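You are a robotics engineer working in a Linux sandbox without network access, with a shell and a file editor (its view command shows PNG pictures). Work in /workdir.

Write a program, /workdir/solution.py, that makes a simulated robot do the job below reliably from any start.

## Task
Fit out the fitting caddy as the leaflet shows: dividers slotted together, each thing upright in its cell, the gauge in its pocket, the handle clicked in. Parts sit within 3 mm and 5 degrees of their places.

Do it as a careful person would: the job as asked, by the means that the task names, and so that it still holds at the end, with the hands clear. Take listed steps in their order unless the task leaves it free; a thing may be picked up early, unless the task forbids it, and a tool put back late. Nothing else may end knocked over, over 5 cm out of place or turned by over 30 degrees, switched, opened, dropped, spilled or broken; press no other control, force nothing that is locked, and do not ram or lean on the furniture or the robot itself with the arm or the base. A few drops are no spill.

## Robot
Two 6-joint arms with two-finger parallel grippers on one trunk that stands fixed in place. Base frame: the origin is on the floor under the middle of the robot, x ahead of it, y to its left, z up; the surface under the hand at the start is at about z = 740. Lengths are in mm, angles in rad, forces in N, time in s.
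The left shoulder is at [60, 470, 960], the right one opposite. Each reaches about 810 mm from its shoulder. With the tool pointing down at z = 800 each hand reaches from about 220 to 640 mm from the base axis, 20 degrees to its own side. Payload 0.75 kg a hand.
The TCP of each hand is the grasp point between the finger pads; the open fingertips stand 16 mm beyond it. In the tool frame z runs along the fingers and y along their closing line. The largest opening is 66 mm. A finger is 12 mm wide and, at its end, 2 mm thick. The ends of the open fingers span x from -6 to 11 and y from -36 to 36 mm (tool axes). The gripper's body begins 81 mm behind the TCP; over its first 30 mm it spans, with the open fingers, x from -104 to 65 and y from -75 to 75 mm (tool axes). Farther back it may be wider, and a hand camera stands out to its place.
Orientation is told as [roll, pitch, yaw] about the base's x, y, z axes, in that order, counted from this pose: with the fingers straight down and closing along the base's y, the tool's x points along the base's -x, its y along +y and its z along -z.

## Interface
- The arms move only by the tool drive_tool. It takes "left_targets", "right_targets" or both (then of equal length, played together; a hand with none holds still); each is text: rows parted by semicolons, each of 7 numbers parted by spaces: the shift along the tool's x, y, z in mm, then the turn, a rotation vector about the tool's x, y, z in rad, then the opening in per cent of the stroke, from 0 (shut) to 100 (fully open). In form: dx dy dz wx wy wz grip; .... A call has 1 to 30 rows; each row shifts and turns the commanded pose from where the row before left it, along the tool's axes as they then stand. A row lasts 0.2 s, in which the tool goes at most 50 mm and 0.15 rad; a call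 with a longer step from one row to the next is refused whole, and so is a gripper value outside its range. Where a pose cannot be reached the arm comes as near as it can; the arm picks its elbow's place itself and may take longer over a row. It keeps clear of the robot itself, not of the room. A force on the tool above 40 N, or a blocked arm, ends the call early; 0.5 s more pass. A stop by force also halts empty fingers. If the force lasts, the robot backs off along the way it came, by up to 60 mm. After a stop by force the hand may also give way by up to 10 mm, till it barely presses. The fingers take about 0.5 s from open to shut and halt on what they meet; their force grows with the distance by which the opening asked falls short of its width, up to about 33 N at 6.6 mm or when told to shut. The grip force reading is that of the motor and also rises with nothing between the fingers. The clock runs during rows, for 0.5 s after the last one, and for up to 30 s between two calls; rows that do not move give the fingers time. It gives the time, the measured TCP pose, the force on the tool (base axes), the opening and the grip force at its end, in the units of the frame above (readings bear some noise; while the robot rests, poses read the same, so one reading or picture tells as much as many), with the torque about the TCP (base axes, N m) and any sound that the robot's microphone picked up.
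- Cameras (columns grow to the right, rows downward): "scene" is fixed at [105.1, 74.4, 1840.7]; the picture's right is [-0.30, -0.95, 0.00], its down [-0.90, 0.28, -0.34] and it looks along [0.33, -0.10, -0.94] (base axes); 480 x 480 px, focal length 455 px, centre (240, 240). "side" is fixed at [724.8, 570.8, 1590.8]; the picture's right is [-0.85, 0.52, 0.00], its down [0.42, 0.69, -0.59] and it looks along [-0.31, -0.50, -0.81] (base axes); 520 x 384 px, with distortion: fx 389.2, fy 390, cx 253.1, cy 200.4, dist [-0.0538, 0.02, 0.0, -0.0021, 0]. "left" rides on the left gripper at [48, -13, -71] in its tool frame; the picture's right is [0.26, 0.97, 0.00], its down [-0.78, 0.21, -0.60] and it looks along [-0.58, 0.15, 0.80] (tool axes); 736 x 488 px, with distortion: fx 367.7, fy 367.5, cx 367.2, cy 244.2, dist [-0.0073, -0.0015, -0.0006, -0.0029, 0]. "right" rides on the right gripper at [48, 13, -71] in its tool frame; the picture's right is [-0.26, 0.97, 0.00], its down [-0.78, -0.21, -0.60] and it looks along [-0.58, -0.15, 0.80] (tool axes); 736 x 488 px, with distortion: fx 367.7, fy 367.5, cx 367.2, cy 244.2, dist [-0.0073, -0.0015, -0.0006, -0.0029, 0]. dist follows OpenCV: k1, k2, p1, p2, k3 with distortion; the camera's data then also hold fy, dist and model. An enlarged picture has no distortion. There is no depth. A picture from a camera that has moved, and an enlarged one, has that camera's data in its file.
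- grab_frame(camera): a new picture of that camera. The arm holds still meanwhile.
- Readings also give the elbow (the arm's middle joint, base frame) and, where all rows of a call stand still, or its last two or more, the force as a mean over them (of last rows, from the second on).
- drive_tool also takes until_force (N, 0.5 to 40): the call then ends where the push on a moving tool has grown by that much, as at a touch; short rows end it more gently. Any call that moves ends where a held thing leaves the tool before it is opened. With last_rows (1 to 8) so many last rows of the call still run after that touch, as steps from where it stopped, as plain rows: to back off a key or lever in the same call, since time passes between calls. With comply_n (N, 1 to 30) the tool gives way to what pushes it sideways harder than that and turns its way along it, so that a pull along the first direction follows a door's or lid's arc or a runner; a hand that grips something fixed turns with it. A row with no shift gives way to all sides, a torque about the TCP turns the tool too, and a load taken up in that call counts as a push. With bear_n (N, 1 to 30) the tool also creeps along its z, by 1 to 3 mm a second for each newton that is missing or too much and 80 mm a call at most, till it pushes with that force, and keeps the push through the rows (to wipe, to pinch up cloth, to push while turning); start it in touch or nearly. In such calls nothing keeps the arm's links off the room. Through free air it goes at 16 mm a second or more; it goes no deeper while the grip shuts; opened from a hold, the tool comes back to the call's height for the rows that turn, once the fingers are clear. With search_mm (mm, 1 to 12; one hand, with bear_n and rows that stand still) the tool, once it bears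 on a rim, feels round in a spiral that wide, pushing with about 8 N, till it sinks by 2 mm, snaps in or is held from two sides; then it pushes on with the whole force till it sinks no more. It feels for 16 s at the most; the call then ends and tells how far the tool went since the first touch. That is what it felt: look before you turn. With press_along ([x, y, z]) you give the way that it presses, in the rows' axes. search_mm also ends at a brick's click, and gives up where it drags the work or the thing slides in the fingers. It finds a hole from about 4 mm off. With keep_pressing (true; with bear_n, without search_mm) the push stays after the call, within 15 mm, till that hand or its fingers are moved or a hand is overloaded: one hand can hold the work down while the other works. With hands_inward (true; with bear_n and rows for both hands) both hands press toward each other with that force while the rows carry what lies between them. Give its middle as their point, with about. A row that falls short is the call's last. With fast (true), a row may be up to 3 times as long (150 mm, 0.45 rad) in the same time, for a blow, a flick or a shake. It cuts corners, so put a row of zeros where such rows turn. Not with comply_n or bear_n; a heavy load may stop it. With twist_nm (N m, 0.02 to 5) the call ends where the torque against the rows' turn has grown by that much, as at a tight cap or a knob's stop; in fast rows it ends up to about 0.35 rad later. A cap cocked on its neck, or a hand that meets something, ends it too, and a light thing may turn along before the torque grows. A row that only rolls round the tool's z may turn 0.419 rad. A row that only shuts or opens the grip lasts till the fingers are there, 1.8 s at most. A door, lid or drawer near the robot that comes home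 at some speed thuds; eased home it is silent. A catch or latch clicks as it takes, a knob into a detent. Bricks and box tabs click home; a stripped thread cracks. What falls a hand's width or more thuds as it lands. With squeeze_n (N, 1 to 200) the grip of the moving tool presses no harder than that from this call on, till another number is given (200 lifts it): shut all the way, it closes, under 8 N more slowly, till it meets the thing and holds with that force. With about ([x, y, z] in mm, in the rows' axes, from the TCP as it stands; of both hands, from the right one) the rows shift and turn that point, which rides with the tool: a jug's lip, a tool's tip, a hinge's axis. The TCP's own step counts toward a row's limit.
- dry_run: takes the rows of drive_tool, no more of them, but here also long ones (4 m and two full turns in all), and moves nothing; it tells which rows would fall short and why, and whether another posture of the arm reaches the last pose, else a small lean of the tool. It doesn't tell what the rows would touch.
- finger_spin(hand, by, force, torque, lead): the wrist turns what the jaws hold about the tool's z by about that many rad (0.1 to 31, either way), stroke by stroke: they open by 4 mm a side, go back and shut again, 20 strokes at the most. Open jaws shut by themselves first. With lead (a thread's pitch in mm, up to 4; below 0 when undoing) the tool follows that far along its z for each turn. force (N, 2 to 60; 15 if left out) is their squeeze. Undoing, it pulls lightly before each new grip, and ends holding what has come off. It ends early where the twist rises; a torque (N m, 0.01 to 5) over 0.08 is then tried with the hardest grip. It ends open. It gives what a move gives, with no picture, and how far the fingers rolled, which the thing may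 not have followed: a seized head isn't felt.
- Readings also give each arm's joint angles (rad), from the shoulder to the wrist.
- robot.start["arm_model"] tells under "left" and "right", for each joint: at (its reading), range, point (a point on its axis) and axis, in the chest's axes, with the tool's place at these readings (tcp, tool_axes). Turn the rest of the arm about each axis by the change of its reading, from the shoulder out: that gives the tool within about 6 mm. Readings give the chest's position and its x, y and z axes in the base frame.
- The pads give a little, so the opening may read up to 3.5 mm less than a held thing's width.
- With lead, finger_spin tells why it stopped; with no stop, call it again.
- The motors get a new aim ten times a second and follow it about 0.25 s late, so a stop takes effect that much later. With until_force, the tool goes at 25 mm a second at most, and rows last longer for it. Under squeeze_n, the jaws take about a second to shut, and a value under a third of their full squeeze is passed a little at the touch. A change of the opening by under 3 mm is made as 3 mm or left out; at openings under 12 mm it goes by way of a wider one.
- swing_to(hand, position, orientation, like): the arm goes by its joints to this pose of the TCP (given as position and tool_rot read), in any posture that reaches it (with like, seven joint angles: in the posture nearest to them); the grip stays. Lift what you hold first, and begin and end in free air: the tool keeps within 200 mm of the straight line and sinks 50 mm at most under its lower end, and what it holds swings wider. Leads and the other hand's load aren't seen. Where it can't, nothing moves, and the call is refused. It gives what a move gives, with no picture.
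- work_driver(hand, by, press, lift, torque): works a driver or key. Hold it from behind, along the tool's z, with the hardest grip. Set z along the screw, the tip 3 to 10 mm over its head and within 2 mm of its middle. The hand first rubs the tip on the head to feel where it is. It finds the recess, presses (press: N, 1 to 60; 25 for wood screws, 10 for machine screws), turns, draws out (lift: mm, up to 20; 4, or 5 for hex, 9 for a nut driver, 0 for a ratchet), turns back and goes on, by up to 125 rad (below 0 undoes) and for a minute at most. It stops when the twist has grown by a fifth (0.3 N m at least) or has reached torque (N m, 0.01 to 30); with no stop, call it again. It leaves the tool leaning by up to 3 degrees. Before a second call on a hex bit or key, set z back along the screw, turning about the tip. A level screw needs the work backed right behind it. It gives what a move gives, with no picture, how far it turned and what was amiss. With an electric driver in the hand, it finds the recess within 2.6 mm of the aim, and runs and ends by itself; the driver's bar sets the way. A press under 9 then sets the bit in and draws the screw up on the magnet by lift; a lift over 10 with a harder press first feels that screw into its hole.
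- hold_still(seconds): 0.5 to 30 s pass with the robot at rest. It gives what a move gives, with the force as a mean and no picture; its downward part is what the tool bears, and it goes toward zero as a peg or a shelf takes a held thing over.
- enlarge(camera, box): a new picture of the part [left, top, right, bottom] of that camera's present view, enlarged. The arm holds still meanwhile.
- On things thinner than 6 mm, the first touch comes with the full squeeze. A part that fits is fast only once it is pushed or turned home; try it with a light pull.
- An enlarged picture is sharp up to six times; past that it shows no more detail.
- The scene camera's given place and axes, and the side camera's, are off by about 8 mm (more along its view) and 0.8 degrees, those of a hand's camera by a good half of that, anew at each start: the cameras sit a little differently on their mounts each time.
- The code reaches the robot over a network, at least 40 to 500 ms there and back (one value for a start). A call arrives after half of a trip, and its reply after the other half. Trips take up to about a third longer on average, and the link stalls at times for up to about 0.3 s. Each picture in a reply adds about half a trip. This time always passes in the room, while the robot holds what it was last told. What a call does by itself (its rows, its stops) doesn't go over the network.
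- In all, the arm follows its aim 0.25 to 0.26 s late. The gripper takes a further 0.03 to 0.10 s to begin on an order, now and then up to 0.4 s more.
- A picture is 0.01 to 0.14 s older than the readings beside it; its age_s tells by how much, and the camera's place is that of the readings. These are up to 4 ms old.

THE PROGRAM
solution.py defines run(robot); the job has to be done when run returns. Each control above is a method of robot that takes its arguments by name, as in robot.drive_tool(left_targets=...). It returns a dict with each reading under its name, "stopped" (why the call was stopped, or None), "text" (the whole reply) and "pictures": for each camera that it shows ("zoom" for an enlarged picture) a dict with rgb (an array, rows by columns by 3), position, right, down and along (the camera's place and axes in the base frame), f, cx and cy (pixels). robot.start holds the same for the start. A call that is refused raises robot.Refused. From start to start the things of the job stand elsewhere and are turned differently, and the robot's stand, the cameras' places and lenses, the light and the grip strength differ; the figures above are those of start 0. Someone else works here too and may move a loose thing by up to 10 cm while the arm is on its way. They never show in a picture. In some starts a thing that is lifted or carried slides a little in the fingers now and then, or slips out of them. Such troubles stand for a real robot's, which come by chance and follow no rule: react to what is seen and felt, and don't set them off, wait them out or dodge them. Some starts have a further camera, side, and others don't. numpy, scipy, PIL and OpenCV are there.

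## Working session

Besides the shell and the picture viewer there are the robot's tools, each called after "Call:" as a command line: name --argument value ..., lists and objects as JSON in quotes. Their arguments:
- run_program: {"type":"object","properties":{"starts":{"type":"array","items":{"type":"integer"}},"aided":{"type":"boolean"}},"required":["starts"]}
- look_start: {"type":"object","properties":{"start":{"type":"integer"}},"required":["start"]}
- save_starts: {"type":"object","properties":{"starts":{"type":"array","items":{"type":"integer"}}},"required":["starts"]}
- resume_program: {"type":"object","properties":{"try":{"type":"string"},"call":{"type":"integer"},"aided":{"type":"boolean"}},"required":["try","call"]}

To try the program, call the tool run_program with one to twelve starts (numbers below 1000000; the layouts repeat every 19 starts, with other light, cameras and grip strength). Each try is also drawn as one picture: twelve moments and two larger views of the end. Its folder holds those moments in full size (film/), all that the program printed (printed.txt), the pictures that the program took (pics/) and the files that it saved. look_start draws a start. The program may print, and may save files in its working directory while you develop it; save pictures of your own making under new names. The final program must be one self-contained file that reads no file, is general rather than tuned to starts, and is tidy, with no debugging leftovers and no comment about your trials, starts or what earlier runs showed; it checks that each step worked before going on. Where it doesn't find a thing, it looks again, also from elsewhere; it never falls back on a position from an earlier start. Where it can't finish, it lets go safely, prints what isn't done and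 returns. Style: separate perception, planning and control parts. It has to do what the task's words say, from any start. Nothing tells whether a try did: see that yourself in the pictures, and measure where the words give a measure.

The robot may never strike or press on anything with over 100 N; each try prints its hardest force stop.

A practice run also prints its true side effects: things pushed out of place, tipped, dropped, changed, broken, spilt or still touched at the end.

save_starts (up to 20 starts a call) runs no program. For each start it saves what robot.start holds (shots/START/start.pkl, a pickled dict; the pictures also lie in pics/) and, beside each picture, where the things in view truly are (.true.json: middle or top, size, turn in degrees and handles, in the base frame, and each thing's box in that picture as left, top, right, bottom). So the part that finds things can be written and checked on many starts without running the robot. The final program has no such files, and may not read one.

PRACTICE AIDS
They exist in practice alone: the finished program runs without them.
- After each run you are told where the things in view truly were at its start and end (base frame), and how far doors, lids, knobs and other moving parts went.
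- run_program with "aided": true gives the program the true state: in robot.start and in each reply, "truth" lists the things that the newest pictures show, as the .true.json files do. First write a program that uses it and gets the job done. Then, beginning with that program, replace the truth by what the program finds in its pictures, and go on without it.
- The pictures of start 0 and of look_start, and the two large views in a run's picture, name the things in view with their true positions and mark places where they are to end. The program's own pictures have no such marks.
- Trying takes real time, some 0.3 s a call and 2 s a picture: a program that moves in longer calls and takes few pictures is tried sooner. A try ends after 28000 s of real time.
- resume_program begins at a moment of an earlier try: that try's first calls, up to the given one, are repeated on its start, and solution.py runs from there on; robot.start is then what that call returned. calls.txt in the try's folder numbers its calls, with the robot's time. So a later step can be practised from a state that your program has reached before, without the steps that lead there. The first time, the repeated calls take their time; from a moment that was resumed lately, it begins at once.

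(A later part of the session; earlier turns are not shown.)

```bash
cd /workdir; ls; wc -l lib/*.py
```

```text
dbg
lib
pics
runs
shots
solution.py
start0
tmp
  170 lib/arm.py
   90 lib/base.py
   28 lib/dbg.py
   50 lib/dev.py
  119 lib/eyes.py
  125 lib/find.py
  283 lib/fit.py
  124 lib/geom.py
  201 lib/job.py
  127 lib/kin.py
  152 lib/parts.py
  219 lib/plan.py
   40 lib/rec.py
  154 lib/solids.py
 1882 total
```

```bash
cd /workdir; cat lib/geom.py lib/solids.py lib/parts.py
```

```text
import collections
import functools
import itertools

import cv2
import numpy as np
from scipy.spatial import ConvexHull
from scipy.spatial.transform import Rotation

# ======================================================================================
# Geometry. Lengths are in mm, angles in rad, poses are 4 x 4 matrices.
# ======================================================================================

DEG = np.pi / 180
X, Y, Z = np.eye(3)
DOWN = np.diag([-1.0, 1.0, -1.0])       # the tool's axes at roll = pitch = yaw = 0
TABLE = 740.0
norm = np.linalg.norm


def unit(v):
    v = np.asarray(v, float)
    return v / np.maximum(norm(v, axis=-1, keepdims=True), 1e-12)


def turn(rotvec):
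    return cv2.Rodrigues(np.array(rotvec, float).reshape(3, 1))[0]


def rotvec(R):
    return Rotation.from_matrix(R).as_rotvec()


def pose(R=np.eye(3), p=(0, 0, 0)):
    T = np.eye(4)
    T[:3, :3], T[:3, 3] = R, p
    return T


def shift(x, y, z):
    return pose(p=(x, y, z))


def upright(x, y, z, yaw=0.0):
    return pose(turn(Z * yaw), (x, y, z))


def inv(T):
    return pose(T[:3, :3].T, -T[:3, :3].T @ T[:3, 3])


def apply(T, points):
    return np.asarray(points, float) @ T[:3, :3].T + T[:3, 3]


def nudged(T, twist):
    """T shifted by twist[:3] and turned about its own origin by twist[3:], in base axes."""
    return pose(turn(twist[3:]) @ T[:3, :3], T[:3, 3] + twist[:3])


def twist_between(A, B):
    """The twist for which nudged(A, twist) is B."""
    return np.r_[B[:3, 3] - A[:3, 3], rotvec(B[:3, :3] @ A[:3, :3].T)]


def nearest_rotation(M):
    U, _, V = np.linalg.svd(M)
    return U @ V


def yaw_of(T):
    return np.arctan2(T[1, 0], T[0, 0])


def tilt_of(T):
    return np.arccos(np.clip(T[2, 2], -1, 1))


def wrap(angle, period=2 * np.pi):
    return (angle + period / 2) % period - period / 2


def cross_matrix(v):
    return np.cross(np.eye(3), v)


def spread(mm, deg, axes=np.eye(3), lever=(0, 0, 0)):
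    """Twists (columns) that span one standard deviation of a pose: shifts along `axes` and
    turns about them, through a point that lies `lever` from the pose's origin."""
    S = np.zeros((6, 6))
    S[:3, :3] = axes * mm
    S[3:, 3:] = axes * np.multiply(deg, DEG)
    S[:3, 3:] = cross_matrix(lever) @ S[3:, 3:]
    return S


class Frame:
    """A pose T that may ride on another frame."""

    def __init__(self, T=np.eye(4), parent=None):
        self.parent = parent
        self.T = T

    @property
    def T(self):
        return self.parent.T @ self.local if self.parent else self.local

    @T.setter
    def T(self, T):
        self.set_local(inv(self.parent.T) @ T if self.parent else T)

    def set_local(self, T):
        self.local = pose(nearest_rotation(T[:3, :3]), T[:3, 3])

    @property
    def p(self):
        return self.T[:3, 3]

    def ride(self, parent):
        T, self.parent = self.T, parent
        self.T = T

    def chain(self):
        return [self] + (self.parent.chain() if self.parent else [])
from geom import *

# ======================================================================================
# Solids: what parts are made of, for casting rays and for drawing their edges.
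# ======================================================================================


class Block:
    """The convex hull of some points."""

    def __init__(self, points, material, drawn=True):
        self.points, self.material = np.array(points, float), material
        self.planes = np.unique(ConvexHull(self.points).equations.round(7), axis=0)
        on = (abs(self.points @ self.planes[:, :3].T + self.planes[:, 3]) < 1e-4).astype(int)
        self.edges = self.points[np.argwhere(np.triu(on @ on.T >= 2, 1) & drawn)]
        self.centre = (self.points.min(0) + self.points.max(0)) / 2
        self.radius = norm(self.points - self.centre, axis=1).max()

    def hit(self, eye, rays):
        slope = rays @ self.planes[:, :3].T
        slope[abs(slope) < 1e-12] = 1e-12
        t = -(self.planes[:, :3] @ eye + self.planes[:, 3]) / slope
        entry = np.where(slope < 0, t, -np.inf)
        near, far = entry.max(1), np.where(slope > 0, t, np.inf).min(1)
        depth = np.where((near < far) & (far > 0), np.maximum(near, 0), np.inf)
        return depth, self.planes[entry.argmax(1), :3]

    def segments(self, eye):
        return self.edges

    def distance(self, points):
        return (points @ self.planes[:, :3].T + self.planes[:, 3]).max(1)


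class Round:
    """A cylinder or the frustum of a cone, from point a to point b."""

    def __init__(self, a, b, radius_a, radius_b, material, rims=(0, 1), drawn=True):
        self.a, self.b = np.array(a, float), np.array(b, float)
        self.radii, self.material = (radius_a, radius_b), material
        self.length, self.axis = norm(self.b - self.a), unit(self.b - self.a)
        self.taper = (radius_b - radius_a) / self.length
        self.centre, self.radius = (self.a + self.b) / 2, np.hypot(self.length / 2, max(self.radii))
        self.rims, self.drawn = rims if drawn else (), drawn

    def hit(self, eye, rays):
        eye = eye - self.a
        h0, dh = eye @ self.axis, rays @ self.axis
        dh[abs(dh) < 1e-12] = 1e-12
        p0, dp = eye - h0 * self.axis, rays - dh[:, None] * self.axis
        r0, dr = self.radii[0] + self.taper * h0, self.taper * dh
        a, b, c = (dp * dp).sum(1) - dr * dr + 1e-12, dp @ p0 - r0 * dr, p0 @ p0 - r0 * r0
        square = b * b - a * c
        t = (-b - np.sqrt(np.maximum(square, 0))) / a
        depth = np.where((square > 0) & (t > 0) & (abs(h0 + t * dh - self.length / 2) < self.length / 2), t, np.inf)
        normal = unit(unit(p0 + t[:, None] * dp) - self.taper * self.axis)
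        if not 0 <= h0 <= self.length:
            end = int(h0 > 0)
            t = (end * self.length - h0) / dh
            on_cap = (t > 0) & (norm(p0 + t[:, None] * dp, axis=1) < self.radii[end])
            depth[on_cap], normal[on_cap] = t[on_cap], self.axis * (2 * end - 1)
        return depth, normal

    def segments(self, eye):
        """Short tangents of the rims, and the two lines of the outline as seen from the eye."""
        height = (eye - self.a) @ self.axis
        aside = eye - self.a - height * self.axis
        u = unit(aside)
        v = np.cross(self.axis, u)
        found = [np.zeros((0, 2, 3))]
        for end in self.rims:
            r = self.radii[end]
            count = int(np.clip(2.5 * r, 12, 44))
            angle = (np.arange(count)[:, None] + 0.5) * 2 * np.pi / count
            middle = (self.a, self.b)[end] + r * (np.cos(angle) * u + np.sin(angle) * v)
            half = r * np.pi / count * (np.cos(angle) * v - np.sin(angle) * u)
            found.append(np.stack([middle - half, middle + half], 1))
        cosine = (self.radii[0] + self.taper * height) / max(norm(aside), 1e-9)
        if self.drawn and abs(cosine) < 1:
            for sine in (np.sqrt(1 - cosine ** 2), -np.sqrt(1 - cosine ** 2)):
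                out = cosine * u + sine * v
                found.append([[self.a + self.radii[0] * out, self.b + self.radii[1] * out]])
        return np.concatenate(found)

    def distance(self, points):
        height = (points - self.a) @ self.axis
        radial = norm(points - self.a - height[:, None] * self.axis, axis=1)
        radial -= self.radii[0] + self.taper * np.clip(height, 0, self.length)
        axial = abs(height - self.length / 2) - self.length / 2
        return np.where((radial > 0) & (axial > 0), np.hypot(radial, axial), np.maximum(radial, axial))


def box(xs, ys, zs, material, drawn=True):
    return Block(list(itertools.product(xs, ys, zs)), material, drawn)


def prism(outline, axis, span, material):
    """A convex outline drawn out along the axis with the given index."""
    return Block([np.insert(np.array(p, float), axis, s) for p in outline for s in span], material)


def lathe(profile, material, x=0.0, y=0.0):
    """An upright solid of revolution from a list of (radius, height)."""
    return [Round((x, y, h0), (x, y, h1), r0, r1, material, rims=(0, 1) if i == 0 else (1,))
            for i, ((r0, h0), (r1, h1)) in enumerate(zip(profile, profile[1:]))]


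def disc(radius, height, material, x=0.0, y=0.0):
    """A round mark on a level face."""
    return Round((x, y, height - 0.05), (x, y, height), radius, radius, material, rims=(1,))


class Body(Frame):
    """A list of solids at a pose."""

    def __init__(self, name, solids, T=np.eye(4), parent=None):
        super().__init__(T, parent)
        self.name = name
        self.set_solids(solids)

    def set_solids(self, solids):
        self.solids = solids
        self.centres = np.array([s.centre for s in solids])
        self.radii = np.array([s.radius for s in solids])
        self.centre = (self.centres.min(0) + self.centres.max(0)) / 2
        self.radius = (norm(self.centres - self.centre, axis=1) + self.radii).max()

    def distance(self, points):
        """Signed distances of points (base frame) from the body; a lower bound beyond corners."""
        local = apply(inv(self.T), points)
        return np.min([s.distance(local) for s in self.solids], axis=0)


def cast(bodies, eye, rays):
    """For unit rays from the eye: depth, normal, material and body index of the first hit."""
    count = len(rays)
    depth, normal = np.full(count, np.inf), np.tile(Z, (count, 1))
    material, owner = np.full(count, 'table', object), np.full(count, -1)
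    for index, body in enumerate(bodies):
        R, origin = body.T[:3, :3], apply(inv(body.T), eye)
        local, to_centre = rays @ R, body.centre - origin
        near = np.flatnonzero(to_centre @ to_centre - np.maximum(local @ to_centre, 0) ** 2 < body.radius ** 2)
        if not len(near):
            continue
        offsets = body.centres - origin
        passing = (offsets ** 2).sum(1) - (local[near] @ offsets.T) ** 2 < body.radii ** 2
        for k in np.flatnonzero(passing.any(0)):
            rows = near[passing[:, k]]
            t, n = body.solids[k].hit(origin, local[rows])
            closer = t < depth[rows]
            rows = rows[closer]
            depth[rows], normal[rows] = t[closer], n[closer] @ R.T
            material[rows], owner[rows] = body.solids[k].material, index
    return depth, normal, material, owner
from solids import *

# ======================================================================================
# The kit: colours and shapes of its parts, and where the leaflet puts them.
# Each part's frame lies in the middle of its foot, with x along its length.
# ======================================================================================

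COLOURS = dict(table=(140, 150, 165), robot=(45, 45, 48), finger=(48, 48, 52), walnut=(100, 76, 63),
               felt=(62, 95, 80), brass=(150, 120, 42), hole=(55, 36, 12), maple=(201, 184, 148),
               oak=(158, 122, 82), gauge=(76, 125, 198), beige=(197, 178, 147), black=(55, 54, 55),
               blue=(60, 80, 158), grey=(146, 153, 174), white=(210, 216, 212), red=(174, 60, 66),
               purple=(102, 72, 155), orange=(214, 124, 50), green=(72, 122, 88), pink=(223, 148, 186),
               yellow=(230, 201, 70), teal=(58, 143, 163), brown=(114, 90, 74), print=(150, 160, 155))

FLOOR, RIM = 6.0, 35.4                  # heights of the caddy's floor and walls
POCKET = 20.0                           # height of the pocket's floor
LONG_SLOTS, SHORT_SLOTS = (-26, 26), (-52, 0, 52)
SOCKET = 124.0                          # half the span of the handle's legs
BAR = 99.0                              # from the ends of the legs to the bar's axis


def comb(half_length, ys, low, high, cuts):
    """Corners of the teeth that remain of a strip along x between notches with chamfered mouths."""
    neck = high - np.copysign(2.7, high - low)
    teeth = []
    for a, b in zip((None, *cuts), (*cuts, None)):
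        outline = []
        for cut, side in ((a, 1), (b, -1)):
            if cut is None:
                outline += [(-side * half_length, low), (-side * half_length, high)]
            else:
                outline += [(cut + side * 2.55, low), (cut + side * 2.55, neck), (cut + side * 3.6, high)]
        teeth.append(np.array([(x, y, z) for x, z in outline for y in ys]))
    return teeth


def divider_solids(half_length, cuts, back, notch, mouth):
    return [box((-half_length, half_length), (-2, 2), (back, notch), 'maple')] + [
        Block(tooth, 'maple') for tooth in comb(half_length, (-2, 2), notch, mouth, cuts)]


def caddy_solids():
    solids = [box((-106, 106), (-80, 80), (0, FLOOR), 'felt', drawn=False)]
    for s in (-1, 1):
        solids += [box((-114, 114), (s * 80, s * 88), (0, RIM), 'walnut'),
                   box((s * 106, s * 114), (-80, 80), (0, RIM), 'walnut'),
                   box((s * 76, s * 79), (-95, -91), (POCKET, 35), 'brass'),
                   box((-79, 79), (2 * s - 93, 5 * s - 93), (POCKET, 35), 'brass'),
                   *lathe([(9.75, 0), (9.75, 35.6)], 'brass', s * SOCKET), disc(4.1, 35.62, 'hole', s * SOCKET)]
        solids += [Block(t, 'walnut') for t in comb(106, (s * 76, s * 80), FLOOR, RIM, SHORT_SLOTS)]
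        solids += [Block(t[:, [1, 0, 2]], 'walnut') for t in comb(76, (s * 102.1, s * 106), FLOOR, RIM, LONG_SLOTS)]
    return solids + [box((-79, 79), (-98, -88), (0, POCKET), 'brass')]


def handle_solids():
    solids = [Round((-40, 0, BAR), (40, 0, BAR), 10.2, 10.2, 'walnut', rims=())]
    bend = [(SOCKET - 17.5 + 17.5 * np.cos(a), BAR - 17.5 + 17.5 * np.sin(a)) for a in np.linspace(0, np.pi / 2, 4)]
    path = [(SOCKET, 0), *bend, (49.7, BAR)]
    for s in (-1, 1):
        solids += [Round((s * a[0], 0, a[1]), (s * b[0], 0, b[1]), 3.67, 3.67, 'brass', rims=() if a[1] else (0,))
                   for a, b in zip(path, path[1:])]
        solids.append(Round((s * 40, 0, BAR), (s * 49.7, 0, BAR), 10.2, 7.7, 'walnut', rims=(1,)))
    return solids


def reel_solids(colour):
    return (lathe([(17, 0), (17, 4.2)], 'beige') + lathe([(15.5, 4.2), (15.5, 50.8)], colour)
            + lathe([(17, 50.8), (17, 55)], 'beige')
            + [disc(14.8, 55.02, colour), disc(4.6, 55.04, 'beige'), disc(3.2, 55.06, 'hole')])


def printing(radius, height):
    """The patch of a lid that bears lettering, and so has no one colour."""
    return Round((0, 0, height), (0, 0, height + 0.1), radius, radius, 'print', drawn=False)


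def pot_solids(colour, lid_radius, height):
    return (lathe([(18, 0), (18, height - 9)], colour) + lathe([(lid_radius, height - 9), (lid_radius, height)], colour)
            + [disc(16.2, height + 0.02, 'white'), disc(15, height + 0.04, colour), printing(8, height)])


@functools.lru_cache(maxsize=None)
def hand_solids(gap, side):
    """In the tool's frame: the fingers' blades, their carriages, then the rail, the motor and
    the two camera mounts. `side` is 1 for the left hand and -1 for the right."""
    blade = [(-1.1, 0, 15.9), (8.8, 0, 15.9), (-1.1, 1.4, 15.9), (8.8, 1.4, 15.9),
             (-22, 5.5, -45), (20.4, 6.7, -45), (-14, 27.6, -45), (21.2, 27.6, -45)]
    carriage = [(-22, 5.5, -45), (25, 6, -45), (-14, 28, -45), (25, 28, -45), (30, 7, -54), (30, 34, -54),
                (-34, 7, -81), (34, 7, -81), (-30, 42, -81), (34, 42, -81)]
    solids = [Block([(x, s * (y + gap / 2), z) for x, y, z in corners], material, drawn=False)
              for corners, material in ((blade, 'finger'), (carriage, 'robot')) for s in (-1, 1)]
    for solid in solids[:2]:
        solid.edges = solid.points[[[0, 1], [0, 4], [1, 5], [3, 7]]]
    housing = [((-20, 28), (-75, 75), (-103, -81)), ((-34, 38), (-36, 36), (-225, -100)),
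               ((-104, -25), (-32, 32), (-138, -103)), ((30, 65), (-13 * side - 12, -13 * side + 12), (-100, -79))]
    return solids + [box(*spans, 'robot', drawn=False) for spans in housing]


class Part(Body):
    """A body with its size, the turn after which it looks the same (0: round), and its place
    in the caddy's frame."""

    def __init__(self, name, solids, size, period, place=None):
        super().__init__(name, solids)
        self.length, self.width, self.height = size
        self.period, self.place = period, place
        self.grip_height, self.grip_places, self.grip_rolls, self.play = self.height - 8, (0,), (0,), (18, 6)


class Kit:
    """All parts; `steps` lists the loose ones in the leaflet's order."""

    def __init__(self):
        self.caddy = Part('caddy', caddy_solids(), (268, 196, RIM), 2 * np.pi)
        self.rack = Part('rack', [box((-45, 45), (-130, 130), (0, 13.6), 'oak')], (211, 260, 34), 2 * np.pi)
        bosses = [solid for s in (-1, 1) for solid in lathe([(8.9, 5), (8.9, 22)], 'oak', s * SOCKET)]
        self.stand = Part('stand', [box((-135, 135), (-25, 25), (0, 5), 'oak'), *bosses], (270, 50, 5), np.pi)
        longs = [Part(f'long divider {i + 1}', divider_solids(105.5, SHORT_SLOTS, 0, 13.7, 28), (211, 4, 28), np.pi,
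                      shift(0, y, FLOOR)) for i, y in enumerate(LONG_SLOTS)]
        shorts = [Part(f'short divider {i + 1}', divider_solids(79.5, LONG_SLOTS, 28, 14.3, 0), (159, 4, 28), np.pi,
                       upright(x, 0, FLOOR, np.pi / 2)) for i, x in enumerate(SHORT_SLOTS)]
        self.gauge = Part('gauge', [box((-75, 75), (-1.5, 1.5), (0, 32), 'gauge')], (150, 3, 32), np.pi, shift(0, -93, POCKET))
        self.handle = Part('handle', handle_solids(), (255, 20, BAR + 10), np.pi, shift(0, 0, FLOOR))
        reels = [(f'{colour} reel', reel_solids(colour), 34, 55) for colour in 'black blue grey white red purple'.split()]
        others = [
            ('needle case', lathe([(16.3, 0), (16.3, 34)], 'orange') + lathe([(17.5, 34), (17.5, 49.3), (4, 57)], 'orange'), 35, 57),
            ('button pot', pot_solids('green', 19, 48), 38, 48),
            ('pincushion', lathe([(19.3, 0), (19.3, 23)], 'walnut')
             + lathe([(19.3, 23), (17.7, 33), (14.1, 40.8), (4, 45.5)], 'pink'), 38.6, 45),
            ('yellow pot', lathe([(18.8, 0), (18.8, 39), (16.4, 44)], 'yellow'), 37.6, 44),
            ('chalk box', [box((-18.7, 18.7), (-18.7, 18.7), (0, 47.5), 'teal'), printing(13, 47.5)], 37.4, 47.5),
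            ('pin pot', pot_solids('brown', 18.6, 44), 37.2, 44)]
        cells = [shift(x, y, FLOOR) for y in (52, 0, -52) for x in (-78, -26, 26, 78)]
        self.things = [Part(name, solids, (width, width, height), np.pi / 2 * (name == 'chalk box'), cell)
                       for (name, solids, width, height), cell in zip(reels + others, cells)]
        self.dividers = longs + shorts
        for part in longs:
            part.grip_places = (-15, -36, 15)
        for part in shorts:
            part.grip_places = (0, -48)
        for part in self.dividers + [self.gauge]:
            part.play, part.tip, part.setback = (32, 12), part.length / 2, 1.5
        self.gauge.grip_places = (0, -25)
        self.handle.grip_height, self.handle.play, self.handle.tip, self.handle.setback = BAR, (26, 20), SOCKET, 0.0
        self.handle.grip_rolls = np.array([0, 15, -15, 30, -30, 42, -42, 54, -54]) * DEG
        self.things[8].grip_height = 28
        self.plates = [self.gauge, shorts[0], longs[0], shorts[1], shorts[2], longs[1]]
        for slot, plate in enumerate(self.plates):
            plate.parent, plate.local = self.rack, shift(0, 42 * slot - 105, 6)
        self.handle.parent, self.handle.local = self.stand, shift(0, 0, 5)
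        self.steps = self.dividers + self.things + [self.gauge, self.handle]
        self.parts = [self.caddy, self.rack, self.stand] + self.steps
```

```bash
cd /workdir; cat lib/fit.py lib/find.py
```

```text
from parts import *

# ======================================================================================
# Perception 1: cameras, and fitting the parts' edges to pictures.
# ======================================================================================


def features(rgb):
    """Log brightness and two log colour ratios: their steps don't depend on exposure or cast."""
    logs = np.log(np.asarray(rgb, np.float32) + 14)
    return logs @ np.array([[0.3, 1, 0], [0.5, -1, 1], [0.2, 0, -1]], np.float32)


TABLE_LOOK = features(COLOURS['table'])


def looks(materials, normals, glare=0.0):
    """The features expected of these faces: the light comes from above, and may glare."""
    up = np.maximum(normals[:, 2:], 0)
    rgb = np.reshape([COLOURS[m] for m in materials], (-1, 3))
    return features(rgb + glare * up * (240 - rgb)) + 0.35 * (up - 1) * X


def camera_pose(picture):
    axes = np.array([picture['right'], picture['down'], picture['along']], float).T
    return pose(nearest_rotation(axes), picture['position'])


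class View(Frame):
    """A picture with its lens; it rides on the camera's frame (axes: right, down, along)."""

    def __init__(self, picture, camera=None):
        super().__init__(camera.T if camera else camera_pose(picture), camera)
        self.rgb = np.ascontiguousarray(picture['rgb'], np.uint8)
        self.size = np.array(self.rgb.shape[1::-1])
        self.focal = np.array([picture['f'], picture.get('fy', picture['f'])])
        self.middle = np.array([picture['cx'], picture['cy']]) - 0.5
        self.dist = np.array(picture.get('dist', np.zeros(5)), float)
        self.image = features(cv2.GaussianBlur(self.rgb.astype(np.float32), (0, 0), 0.7))
        self.hidden = np.zeros(self.rgb.shape[:2], np.uint8)    # where the robot is in the way
        self.added = None

    def project(self, points):
        local = apply(inv(self.T), points)
        x, y = (np.clip(local[..., i] / np.maximum(local[..., 2], 1e-3), -2.5, 2.5) for i in (0, 1))
        k1, k2, p1, p2, k3 = self.dist
        r = x * x + y * y
        gain = 1 + r * (k1 + r * (k2 + r * k3))
        bent = np.stack([x * gain + 2 * p1 * x * y + p2 * (r + 2 * x * x),
                         y * gain + 2 * p2 * x * y + p1 * (r + 2 * y * y)], -1)
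        return bent * self.focal + self.middle

    def rays(self, pixels):
        flat = (np.reshape(pixels, (-1, 1, 2)) - self.middle) / self.focal
        if self.dist.any():
            flat = cv2.undistortPoints(flat, np.eye(3), self.dist)
        return unit(np.c_[flat[:, 0], np.ones(len(flat))]) @ self.T[:3, :3].T

    def at_height(self, pixels, height):
        rays = self.rays(pixels)
        return self.p + rays * (height - self.p[2]) / np.minimum(rays[:, 2:], -1e-3)

    def shows(self, pixels, margin=3):
        inside = ((pixels > margin) & (pixels < self.size - 1 - margin)).all(-1)
        x, y = (np.clip(pixels[..., i], 0, self.size[i] - 1).astype(int) for i in (0, 1))
        return inside & (self.hidden[y, x] == 0)

    def faces(self, body):
        """Whether any of the body may lie within the picture."""
        x, y, z = apply(inv(self.T) @ body.T, body.centre)
        low, high = -self.middle / self.focal, (self.size - self.middle) / self.focal
        beyond = np.r_[(low * z - [x, y]) / np.hypot(1, low), ([x, y] - high * z) / np.hypot(1, high)]
        return beyond.max() < body.radius

    def tint(self):
        """What light and exposure add to the features, judged by the table top."""
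        if self.added is None:
            pixels = np.stack(np.meshgrid(*(np.arange(4, n - 4, 9) for n in self.size)), -1).reshape(-1, 2)
            x, y, _ = self.at_height(pixels, TABLE).T
            excess = self.image[pixels[:, 1], pixels[:, 0]] - TABLE_LOOK
            likely = self.shows(pixels) & (norm(excess[:, 1:], axis=1) < 0.22) & (excess[:, 0] > -0.9)
            weight = likely * np.where((abs(x - 450) < 200) & (abs(y) < 600), 1, 0.05) + 1e-6
            self.added = np.quantile(excess, 0.5, axis=0, weights=weight, method='inverted_cdf')
        return self.added

    def hide(self, bodies, margin):
        """Mask what these bodies cover, and `margin` pixels around it."""
        cell = 6
        cols, rows = (np.arange(cell / 2, n + cell / 2, cell) for n in self.size)
        rays = self.rays(np.stack(np.meshgrid(cols, rows), -1))
        covered = np.isfinite(cast(bodies, self.p, rays)[0]).reshape(len(rows), -1).astype(np.uint8)
        covered = covered.repeat(cell, 0).repeat(cell, 1)[:self.size[1], :self.size[0]]
        self.hidden |= cv2.dilate(covered, np.ones((2 * int(margin) + 1,) * 2, np.uint8))


class Edges:
    """Points on the edges of a body that a view should show, with the colour step expected
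    across each; `bodies` are all that may hide it or lie behind it."""

    def __init__(self, view, body, bodies, spacing=7.0):
        self.view, self.body = view, body
        eye = apply(inv(body.T), view.p)
        ends = apply(body.T, np.concatenate([s.segments(eye) for s in body.solids]))
        along = ends[:, 1] - ends[:, 0]
        lengths = norm(np.diff(view.project(ends), axis=1)[:, 0], axis=1)
        counts = np.clip(np.round(lengths / spacing), lengths > 0.7, 120).astype(int)
        line = np.repeat(np.arange(len(ends)), counts)
        part = (np.arange(len(line)) - (np.cumsum(counts) - counts)[line] + 0.5) / counts[line]
        points = ends[line, 0] + along[line] * part[:, None]
        pixels, distance = view.project(points), norm(points - view.p, axis=1)
        keep = np.flatnonzero(view.shows(pixels) & ((points - view.p) @ view.T[:3, 2] > 15))
        keep = keep[cast(bodies, view.p, unit(points[keep] - view.p))[0] > distance[keep] - 0.3]
        self.count = len(keep)
        if not self.count:
            return
        line, points, pixels = line[keep], points[keep], pixels[keep]
        normal = unit(view.project(points + 0.1 * unit(along[line])) - pixels) @ [[0, 1], [-1, 0]]
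        (d0, n0, m0, _), (d1, n1, m1, _) = (cast(bodies, view.p, view.rays(pixels + side * normal))
                                            for side in (-1.3, 1.3))
        gap = abs(np.minimum(d0, 1e4) - np.minimum(d1, 1e4))
        plain = m0 == m1
        use = (~plain | ((n0 * n1).sum(1) < 0.6) | (gap > 12)) & (m0 != 'robot') & (m1 != 'robot')
        self.count = use.sum()
        self.line, self.part = line[use], part[keep][use]
        self.local = apply(inv(body.T), points[use])
        self.pixels, self.normal, self.plain = pixels[use], normal[use], plain[use]
        self.sides = m0[use], m1[use]
        self.step = looks(m1[use], n1[use]) - looks(m0[use], n0[use])
        self.weight = np.where(self.plain, 0.4, 1.0) * np.minimum(1, 1.5 * lengths / counts.clip(1) / spacing)[self.line]

    def offsets(self):
        """How far each point has moved along its normal since it was laid out, in pixels."""
        return ((self.view.project(apply(self.body.T, self.local)) - self.pixels) * self.normal).sum(1)

    def slopes(self, frame):
        """Pixels along the normal per twist of a frame that carries the view or the body."""
        sign = (frame in self.body.chain()) - (frame in self.view.chain())
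        points = apply(self.body.T, self.local)
        moved = self.view.project(points + 0.05 * np.eye(3)[:, None]) - self.view.project(points)
        g = (moved * self.normal).sum(2).T / 0.05 * sign
        return np.c_[g, np.cross(points - frame.p, g)]

    def search(self, reach):
        """Find the likeliest few edges in the picture along each normal, within `reach` pixels."""
        places = np.arange(-int(reach) - 3, int(reach) + 4, dtype=float)
        grid = self.pixels[:, None] + places[:, None] * self.normal[:, None]
        tangent = (self.normal @ [[0, 1], [-1, 0]])[:, None]
        profile = sum(cv2.remap(self.view.image, (grid + k * tangent).astype(np.float32), None, cv2.INTER_LINEAR,
                                borderMode=cv2.BORDER_REPLICATE) for k in (-1.6, 0, 1.6)) / 3
        sharp = norm((profile[:, 2:] - profile[:, :-2]) * [1, 0.6, 0.6], axis=2)
        before, here, after = sharp[:, 1:-3], sharp[:, 2:-2], sharp[:, 3:-1]
        step = (profile[:, 6:] + profile[:, 5:-1] - profile[:, 1:-5] - profile[:, :-6]) / 2
        expected = self.step[:, None]
        slack = np.c_[0.45 + 0.4 * abs(self.step[:, :1]), 0.12 + 0.4 * norm(self.step[:, 1:], axis=1)[:, None] * [1, 1]]
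        likeness = np.exp(-0.5 * (((step - 0.85 * expected) / slack[:, None]) ** 2).sum(2))
        alike = (step * expected * [1, 3, 3]).sum(2) >= -0.02
        merit = here ** 2 / (here ** 2 + 0.05 ** 2) * (0.1 + 0.9 * likeness) * np.where(alike, 1, 0.4)
        merit *= (here >= before) & (here > after) & self.view.shows(grid[:, 3:-3])
        fine = places[3:-3] + 0.5 * (after - before) / np.maximum(2 * here - before - after, 1e-6)
        best = np.argsort(-merit, axis=1)[:, :2 + int(reach) // 8]
        self.found, self.merit = np.take_along_axis(fine, best, 1), np.take_along_axis(merit, best, 1)

    def match(self, offsets, blur):
        """For offsets (..., points): the misfit to the best edge nearby, and how good that is."""
        misfit = self.found - offsets[..., None]
        merit = self.merit * np.exp(-0.5 * (misfit / blur) ** 2)
        best = merit.argmax(-1)[..., None]
        return np.take_along_axis(misfit, best, -1)[..., 0], np.take_along_axis(merit, best, -1)[..., 0] * self.weight

    def score(self, offsets, blur):
        """Summed merit for each row of offsets, by table."""
        cell = blur / 3
        half = int((abs(self.found[self.merit > 0]).max(initial=1) + 3 * blur) / cell)
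        table = self.match(np.arange(-half, half + 1)[:, None] * cell + np.zeros(self.count), blur)[1]
        return table[np.clip(offsets / cell + half + 0.5, 0, 2 * half).astype(int), np.arange(self.count)].sum(1)


class Fit:
    """Moves the `free` views and bodies ({frame: spread}) until the edges of the `targets`
    lie on those in the views."""

    STIFFNESS = 0.35        # what one well matched edge point counts against the prior

    def __init__(self, views, targets, bodies, free):
        self.views, self.targets, self.bodies, self.free = views, targets, bodies, free
        self.prior = {frame: (frame.T, frame.local @ inv(frame.T)) for frame in free}
        bounds = np.cumsum([0] + [S.shape[1] for S in free.values()])
        self.columns = {frame: slice(a, b) for frame, a, b in zip(free, bounds, bounds[1:])}
        self.state = np.zeros(bounds[-1])
        self.information = np.eye(bounds[-1])
        self.edges = []

    def lay_out(self, views, targets, spacing):
        edges = (Edges(view, body, self.bodies, spacing) for view in views for body in targets if view.faces(body))
        self.edges = [e for e in edges if e.count > 2]

    def slopes(self, edges):
        J = np.zeros((edges.count, len(self.state)))
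        for frame in edges.view.chain() + edges.body.chain():
            if frame in self.free:
                J[:, self.columns[frame]] = edges.slopes(frame) @ self.free[frame]
        return J

    def adopt(self, state):
        self.state = state
        for frame, S in self.free.items():
            T, to_parent = self.prior[frame]
            frame.set_local(to_parent @ nudged(T, S @ state[self.columns[frame]]))

    def undo(self):
        self.adopt(0 * self.state)

    def explore(self, frames=None, views=None, targets=None, width=1.0):
        """Search widely for some of the frames, by some of the edges: a population of poses is
        narrowed down on ever sharper edges."""
        self.lay_out(views or self.views, targets or self.targets, 11.0)
        if not self.edges:
            return self
        active = np.r_[tuple(self.columns[frame] for frame in frames or self.free)]
        slopes, origin = [self.slopes(e)[:, active] for e in self.edges], -self.state[active]
        for e, J in zip(self.edges, slopes):
            e.search(min(3 * width * np.percentile(norm(J, axis=1), 90) + 4, 110))
        J = np.vstack(slopes)
        gram, eye = J.T @ J / len(J), np.eye(len(active))
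        random = np.random.default_rng(0)
        crowd = np.vstack([0 * origin, 1.3 * width * random.normal(size=(1500, len(eye)))])
        blur = max(width * np.sqrt(np.trace(gram)) / 3, 1.5)
        while True:
            crowd = self.climb(self.best(crowd, origin, slopes, blur, 20, gram), origin, slopes, blur)
            if blur <= 1.5:
                break
            jitter = np.linalg.cholesky(np.linalg.inv(eye / width ** 2 * 2 + gram / blur ** 2 * 2))
            crowd = np.vstack([crowd, crowd.repeat(30, 0) + random.normal(size=(30 * len(crowd), len(eye))) @ jitter.T])
            blur = max(blur / 2, 1.5)
        state = self.state.copy()
        state[active] += self.best(crowd, origin, slopes, blur, 1, gram)[0]
        self.adopt(state)
        return self

    def best(self, crowd, origin, slopes, blur, count, gram):
        """The highest scoring poses that differ from one another in the picture."""
        score = sum(e.score(crowd @ J.T, blur) for e, J in zip(self.edges, slopes))
        score = self.STIFFNESS * score - 0.5 * ((crowd - origin) ** 2).sum(1)
        crowd, chosen = crowd[np.argsort(-score)], []
        while len(crowd) and len(chosen) < count:
            chosen.append(crowd[0])
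            apart = crowd - crowd[0]
            crowd = crowd[((apart @ gram) * apart).sum(1) > (0.7 * blur) ** 2]
        return np.array(chosen)

    def climb(self, crowd, origin, slopes, blur, rounds=4):
        J = np.vstack(slopes)
        for _ in range(rounds):
            misfit, merit = np.concatenate([e.match(crowd @ S.T, blur) for e, S in zip(self.edges, slopes)], 2)
            weighted = J.T * (merit * self.STIFFNESS / blur ** 2)[:, None]
            information = weighted @ J + np.eye(J.shape[1])
            pull = weighted @ misfit[..., None] - (crowd - origin)[..., None]
            crowd = crowd + np.linalg.solve(information, pull)[..., 0]
        if J.shape[1] == len(self.state):
            self.information = information[0]
        return crowd

    def refine(self, blurs=(2.0, 1.1)):
        for blur in blurs:
            self.lay_out(self.views, self.targets, 7.0)
            if not self.edges:
                break
            for e in self.edges:
                e.search(3 * blur + 2)
            slopes = [self.slopes(e) for e in self.edges]
            self.adopt(self.state + self.climb(0 * self.state[None], -self.state, slopes, blur, 6)[0])
        return self

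    def support(self, body=None, view=None):
        """Of the edges that should show: the share that was found, and their weight."""
        chosen = [e for e in self.edges if body in (None, e.body) and view in (None, e.view)]
        total = sum(e.weight.sum() for e in chosen)
        return sum(e.match(e.offsets(), 1.3)[1].sum() for e in chosen) / max(total, 1e-6), total

    def doubt(self, frame):
        """Covariance of the frame's twist."""
        S, columns = self.free[frame], self.columns[frame]
        return S @ np.linalg.inv(self.information)[columns, columns] @ S.T
from fit import *

# ======================================================================================
# Perception 2: finding a part anywhere on the table.
# ======================================================================================

AREA = np.array([[190.0, -680.0], [900.0, 660.0]])      # where the table may be
FLAT = [0, 1, 5]                                        # the twists of a thing that stays on it


def colour_match(view, bodies, scene):
    """How well the colours on the bodies' visible faces agree with the picture (0 to 1), and
    the share of their faces that is in sight."""
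    centres = np.concatenate([apply(b.T, b.centres) for b in bodies])
    reach = np.concatenate([b.radii for b in bodies]) * view.focal[0] / norm(centres - view.p, axis=1)
    pixels = view.project(centres)
    low, high = (pixels - reach[:, None]).min(0), (pixels + reach[:, None]).max(0)
    grid = low + np.random.default_rng(0).random((900 if bodies[0].radius < 60 else 4000, 2)) * (high - low)
    rays = view.rays(grid)
    depth, normal, material, _ = cast(bodies, view.p, rays)
    on = np.flatnonzero(np.isfinite(depth) & (material != 'print'))
    seen = on[view.shows(grid[on], 0) & (cast(scene, view.p, rays[on])[0] > depth[on] - 0.5)]
    if len(seen) < 12:
        return 0.0, 0.0
    found = view.image[grid[seen, 1].astype(int), grid[seen, 0].astype(int)] - view.tint()
    matches = []
    for glare in (0, 0.15, 0.35):
        expected = looks(material[seen], normal[seen], glare)
        error, vivid = found - expected, norm(expected[:, 1:] - TABLE_LOOK[1:], axis=1)
        misfit = (error[:, 0] / (0.55 - 0.3 * normal[seen, 2].clip(0))) ** 2 + (norm(error[:, 1:], axis=1) / (0.09 + 0.25 * vivid)) ** 2
        matches.append(np.exp(-0.5 * misfit).mean() * (1 - glare / 2))
    return max(matches), len(seen) / len(on)


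def top_view(views, height, cell, known=()):
    """The views' features on a level grid (rows along x, columns along y); later views win."""
    coarse = (np.arange(a + 3.5 * cell, b, 8 * cell) for a, b in AREA.T)
    grid = np.stack(np.meshgrid(*coarse, [height], indexing='ij'), -1)[:, :, 0]
    plan = np.zeros((8 * grid.shape[0], 8 * grid.shape[1], 3), np.float32) + TABLE_LOOK
    for view in views:
        pixels = np.where((grid - view.p) @ view.T[:3, 2:3] > 20, view.project(grid), -1e5)
        pixels = cv2.resize(pixels.astype(np.float32), None, fx=8, fy=8)
        seen = cv2.remap(1 - view.hidden, pixels, None, cv2.INTER_NEAREST)[..., None] > 0
        np.copyto(plan, cv2.remap(view.image - view.tint(), pixels, None, cv2.INTER_LINEAR, borderMode=cv2.BORDER_REPLICATE), where=seen)
    for body in known:
        corners = apply(body.T, np.concatenate([s.segments(1e4 * X)[:, 0] for s in body.solids]))
        outline = views[0].at_height(views[0].project(corners), height)[:, :2]
        hull = cv2.convexHull(((outline - AREA[0]) / cell)[:, ::-1].round().astype(np.int32))
        cv2.fillConvexPoly(plan, hull, TABLE_LOOK.tolist())
    return plan


def candidates(bodies, views, known, rest, count):
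    """Poses for bodies[0] (the others ride on it) where the table looks most like it from above.
    `rest` is its pose when it rests at the origin."""
    root, kept = bodies[0], bodies[0].local
    root.T = rest
    half = max(norm(apply(b.T, b.centre)[:2]) + b.radius for b in bodies) + 8
    cell = 1.3 if half < 70 else 4.0
    span = cell * np.arange(-int(half / cell), int(half / cell) + 1)
    eye = 1e5 * Z
    rays = unit(np.stack(np.meshgrid(span, span, [0], indexing='ij'), -1).reshape(-1, 3) - eye)
    depth, normal, material, _ = cast(bodies, eye, rays)
    root.local = kept
    solid = np.isfinite(depth)
    height = np.median(eye[2] + (depth * rays[:, 2])[solid])
    pattern = looks(material, normal).astype(np.float32).reshape(len(span), -1, 3)
    pattern = np.log(cv2.GaussianBlur(np.exp(2 * pattern), (0, 0), 0.8)) / 2
    plan = top_view(views, TABLE + height, cell, known)
    mask = cv2.dilate(solid.reshape(len(span), -1).astype(np.float32), cv2.getStructuringElement(cv2.MORPH_ELLIPSE, (7, 7)))
    period = root.period if tilt_of(rest) < 0.1 else 2 * np.pi
    yaws = np.arange(0, max(period, 0.01), min(4.5 * cell / half, 0.3))
    scores = 0
    for share, detail in ((0.4, False), (0.6, True)) if half < 70 else ((1.0, False),):
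        a, b = ((layer - (cv2.GaussianBlur(layer, (0, 0), 2.2) if detail else TABLE_LOOK)) * np.float32([1, 2, 2])
                for layer in (plan, pattern))
        a = np.pad(a, [[len(span) // 2] * 2] * 2 + [[0, 0]])
        energy, layers = (a * a).sum(2), []
        for yaw in yaws:
            spin = cv2.getRotationMatrix2D((len(span) // 2,) * 2, yaw / DEG, 1)
            turned, within = (cv2.warpAffine(c, spin, mask.shape) for c in (b * mask[..., None], mask))
            layers.append(2 * cv2.matchTemplate(a, turned, cv2.TM_CCORR)
                          / (cv2.matchTemplate(energy, within, cv2.TM_CCORR) + (turned ** 2).sum()))
        scores += share * np.array(layers)
    best, which = np.max(scores, 0), np.argmax(scores, 0)
    found = []
    for _ in range(count):
        i, j = np.unravel_index(best.argmax(), best.shape)
        found.append((best[i, j], upright(*(AREA[0] + cell * np.array([i, j])), TABLE, yaws[which[i, j]]) @ rest))
        cv2.circle(best, (int(j), int(i)), int(0.6 * half / cell), -1, -1)
    return found


def sharpest(views, point, count=1):
    """The views that show the point largest and well inside their frames."""
    def worth(view):
        pixel, scale = view.project(point), view.focal[0] / norm(point - view.p)
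        return scale * view.shows(pixel) * np.clip(np.minimum(pixel, view.size - pixel).min() / (40 * scale), 0, 1) ** 2
    return sorted(views, key=worth, reverse=True)[:count]


def credit(fit, bodies):
    """How sure it is (0 to 1) that the fitted bodies are where they now stand."""
    support = np.array([fit.support(body) for body in bodies])
    colour, sight = np.array([colour_match(view, bodies, fit.bodies) for view in fit.views]).T
    if support[:, 1].sum() < 8 or sight.max() < 0.2:
        return 0.0
    return np.sqrt(np.average(support[:, 0], weights=support[:, 1]) * np.average(colour, weights=sight))


def search(bodies, views, known, rests=(np.eye(4),), count=5):
    """Put bodies[0] where it fits the views best, and tell the credit of that."""
    root, trials = bodies[0], [(0.0, bodies[0].T)]
    for rest in rests:
        starts = [T for score, T in candidates(bodies, views, known, rest, count) if score > 0.3]
        if root.period > np.pi:
            starts = [T @ upright(0, 0, 0, half_turn) for T in starts[:2] for half_turn in (0, np.pi)]
        for T in starts:
            root.T = T
            chosen = sharpest(views, apply(T, root.centre), 1 + (root.radius > 60))
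            freedom = spread(4 + root.radius / 30, 8 if root.radius < 60 else 2.5)[:, FLAT]
            fit = Fit(chosen, bodies, bodies + known, {root: freedom}).explore().refine()
            trials.append((credit(fit, bodies), root.T))
    best, root.T = max(trials, key=lambda trial: trial[0])
    return best
```

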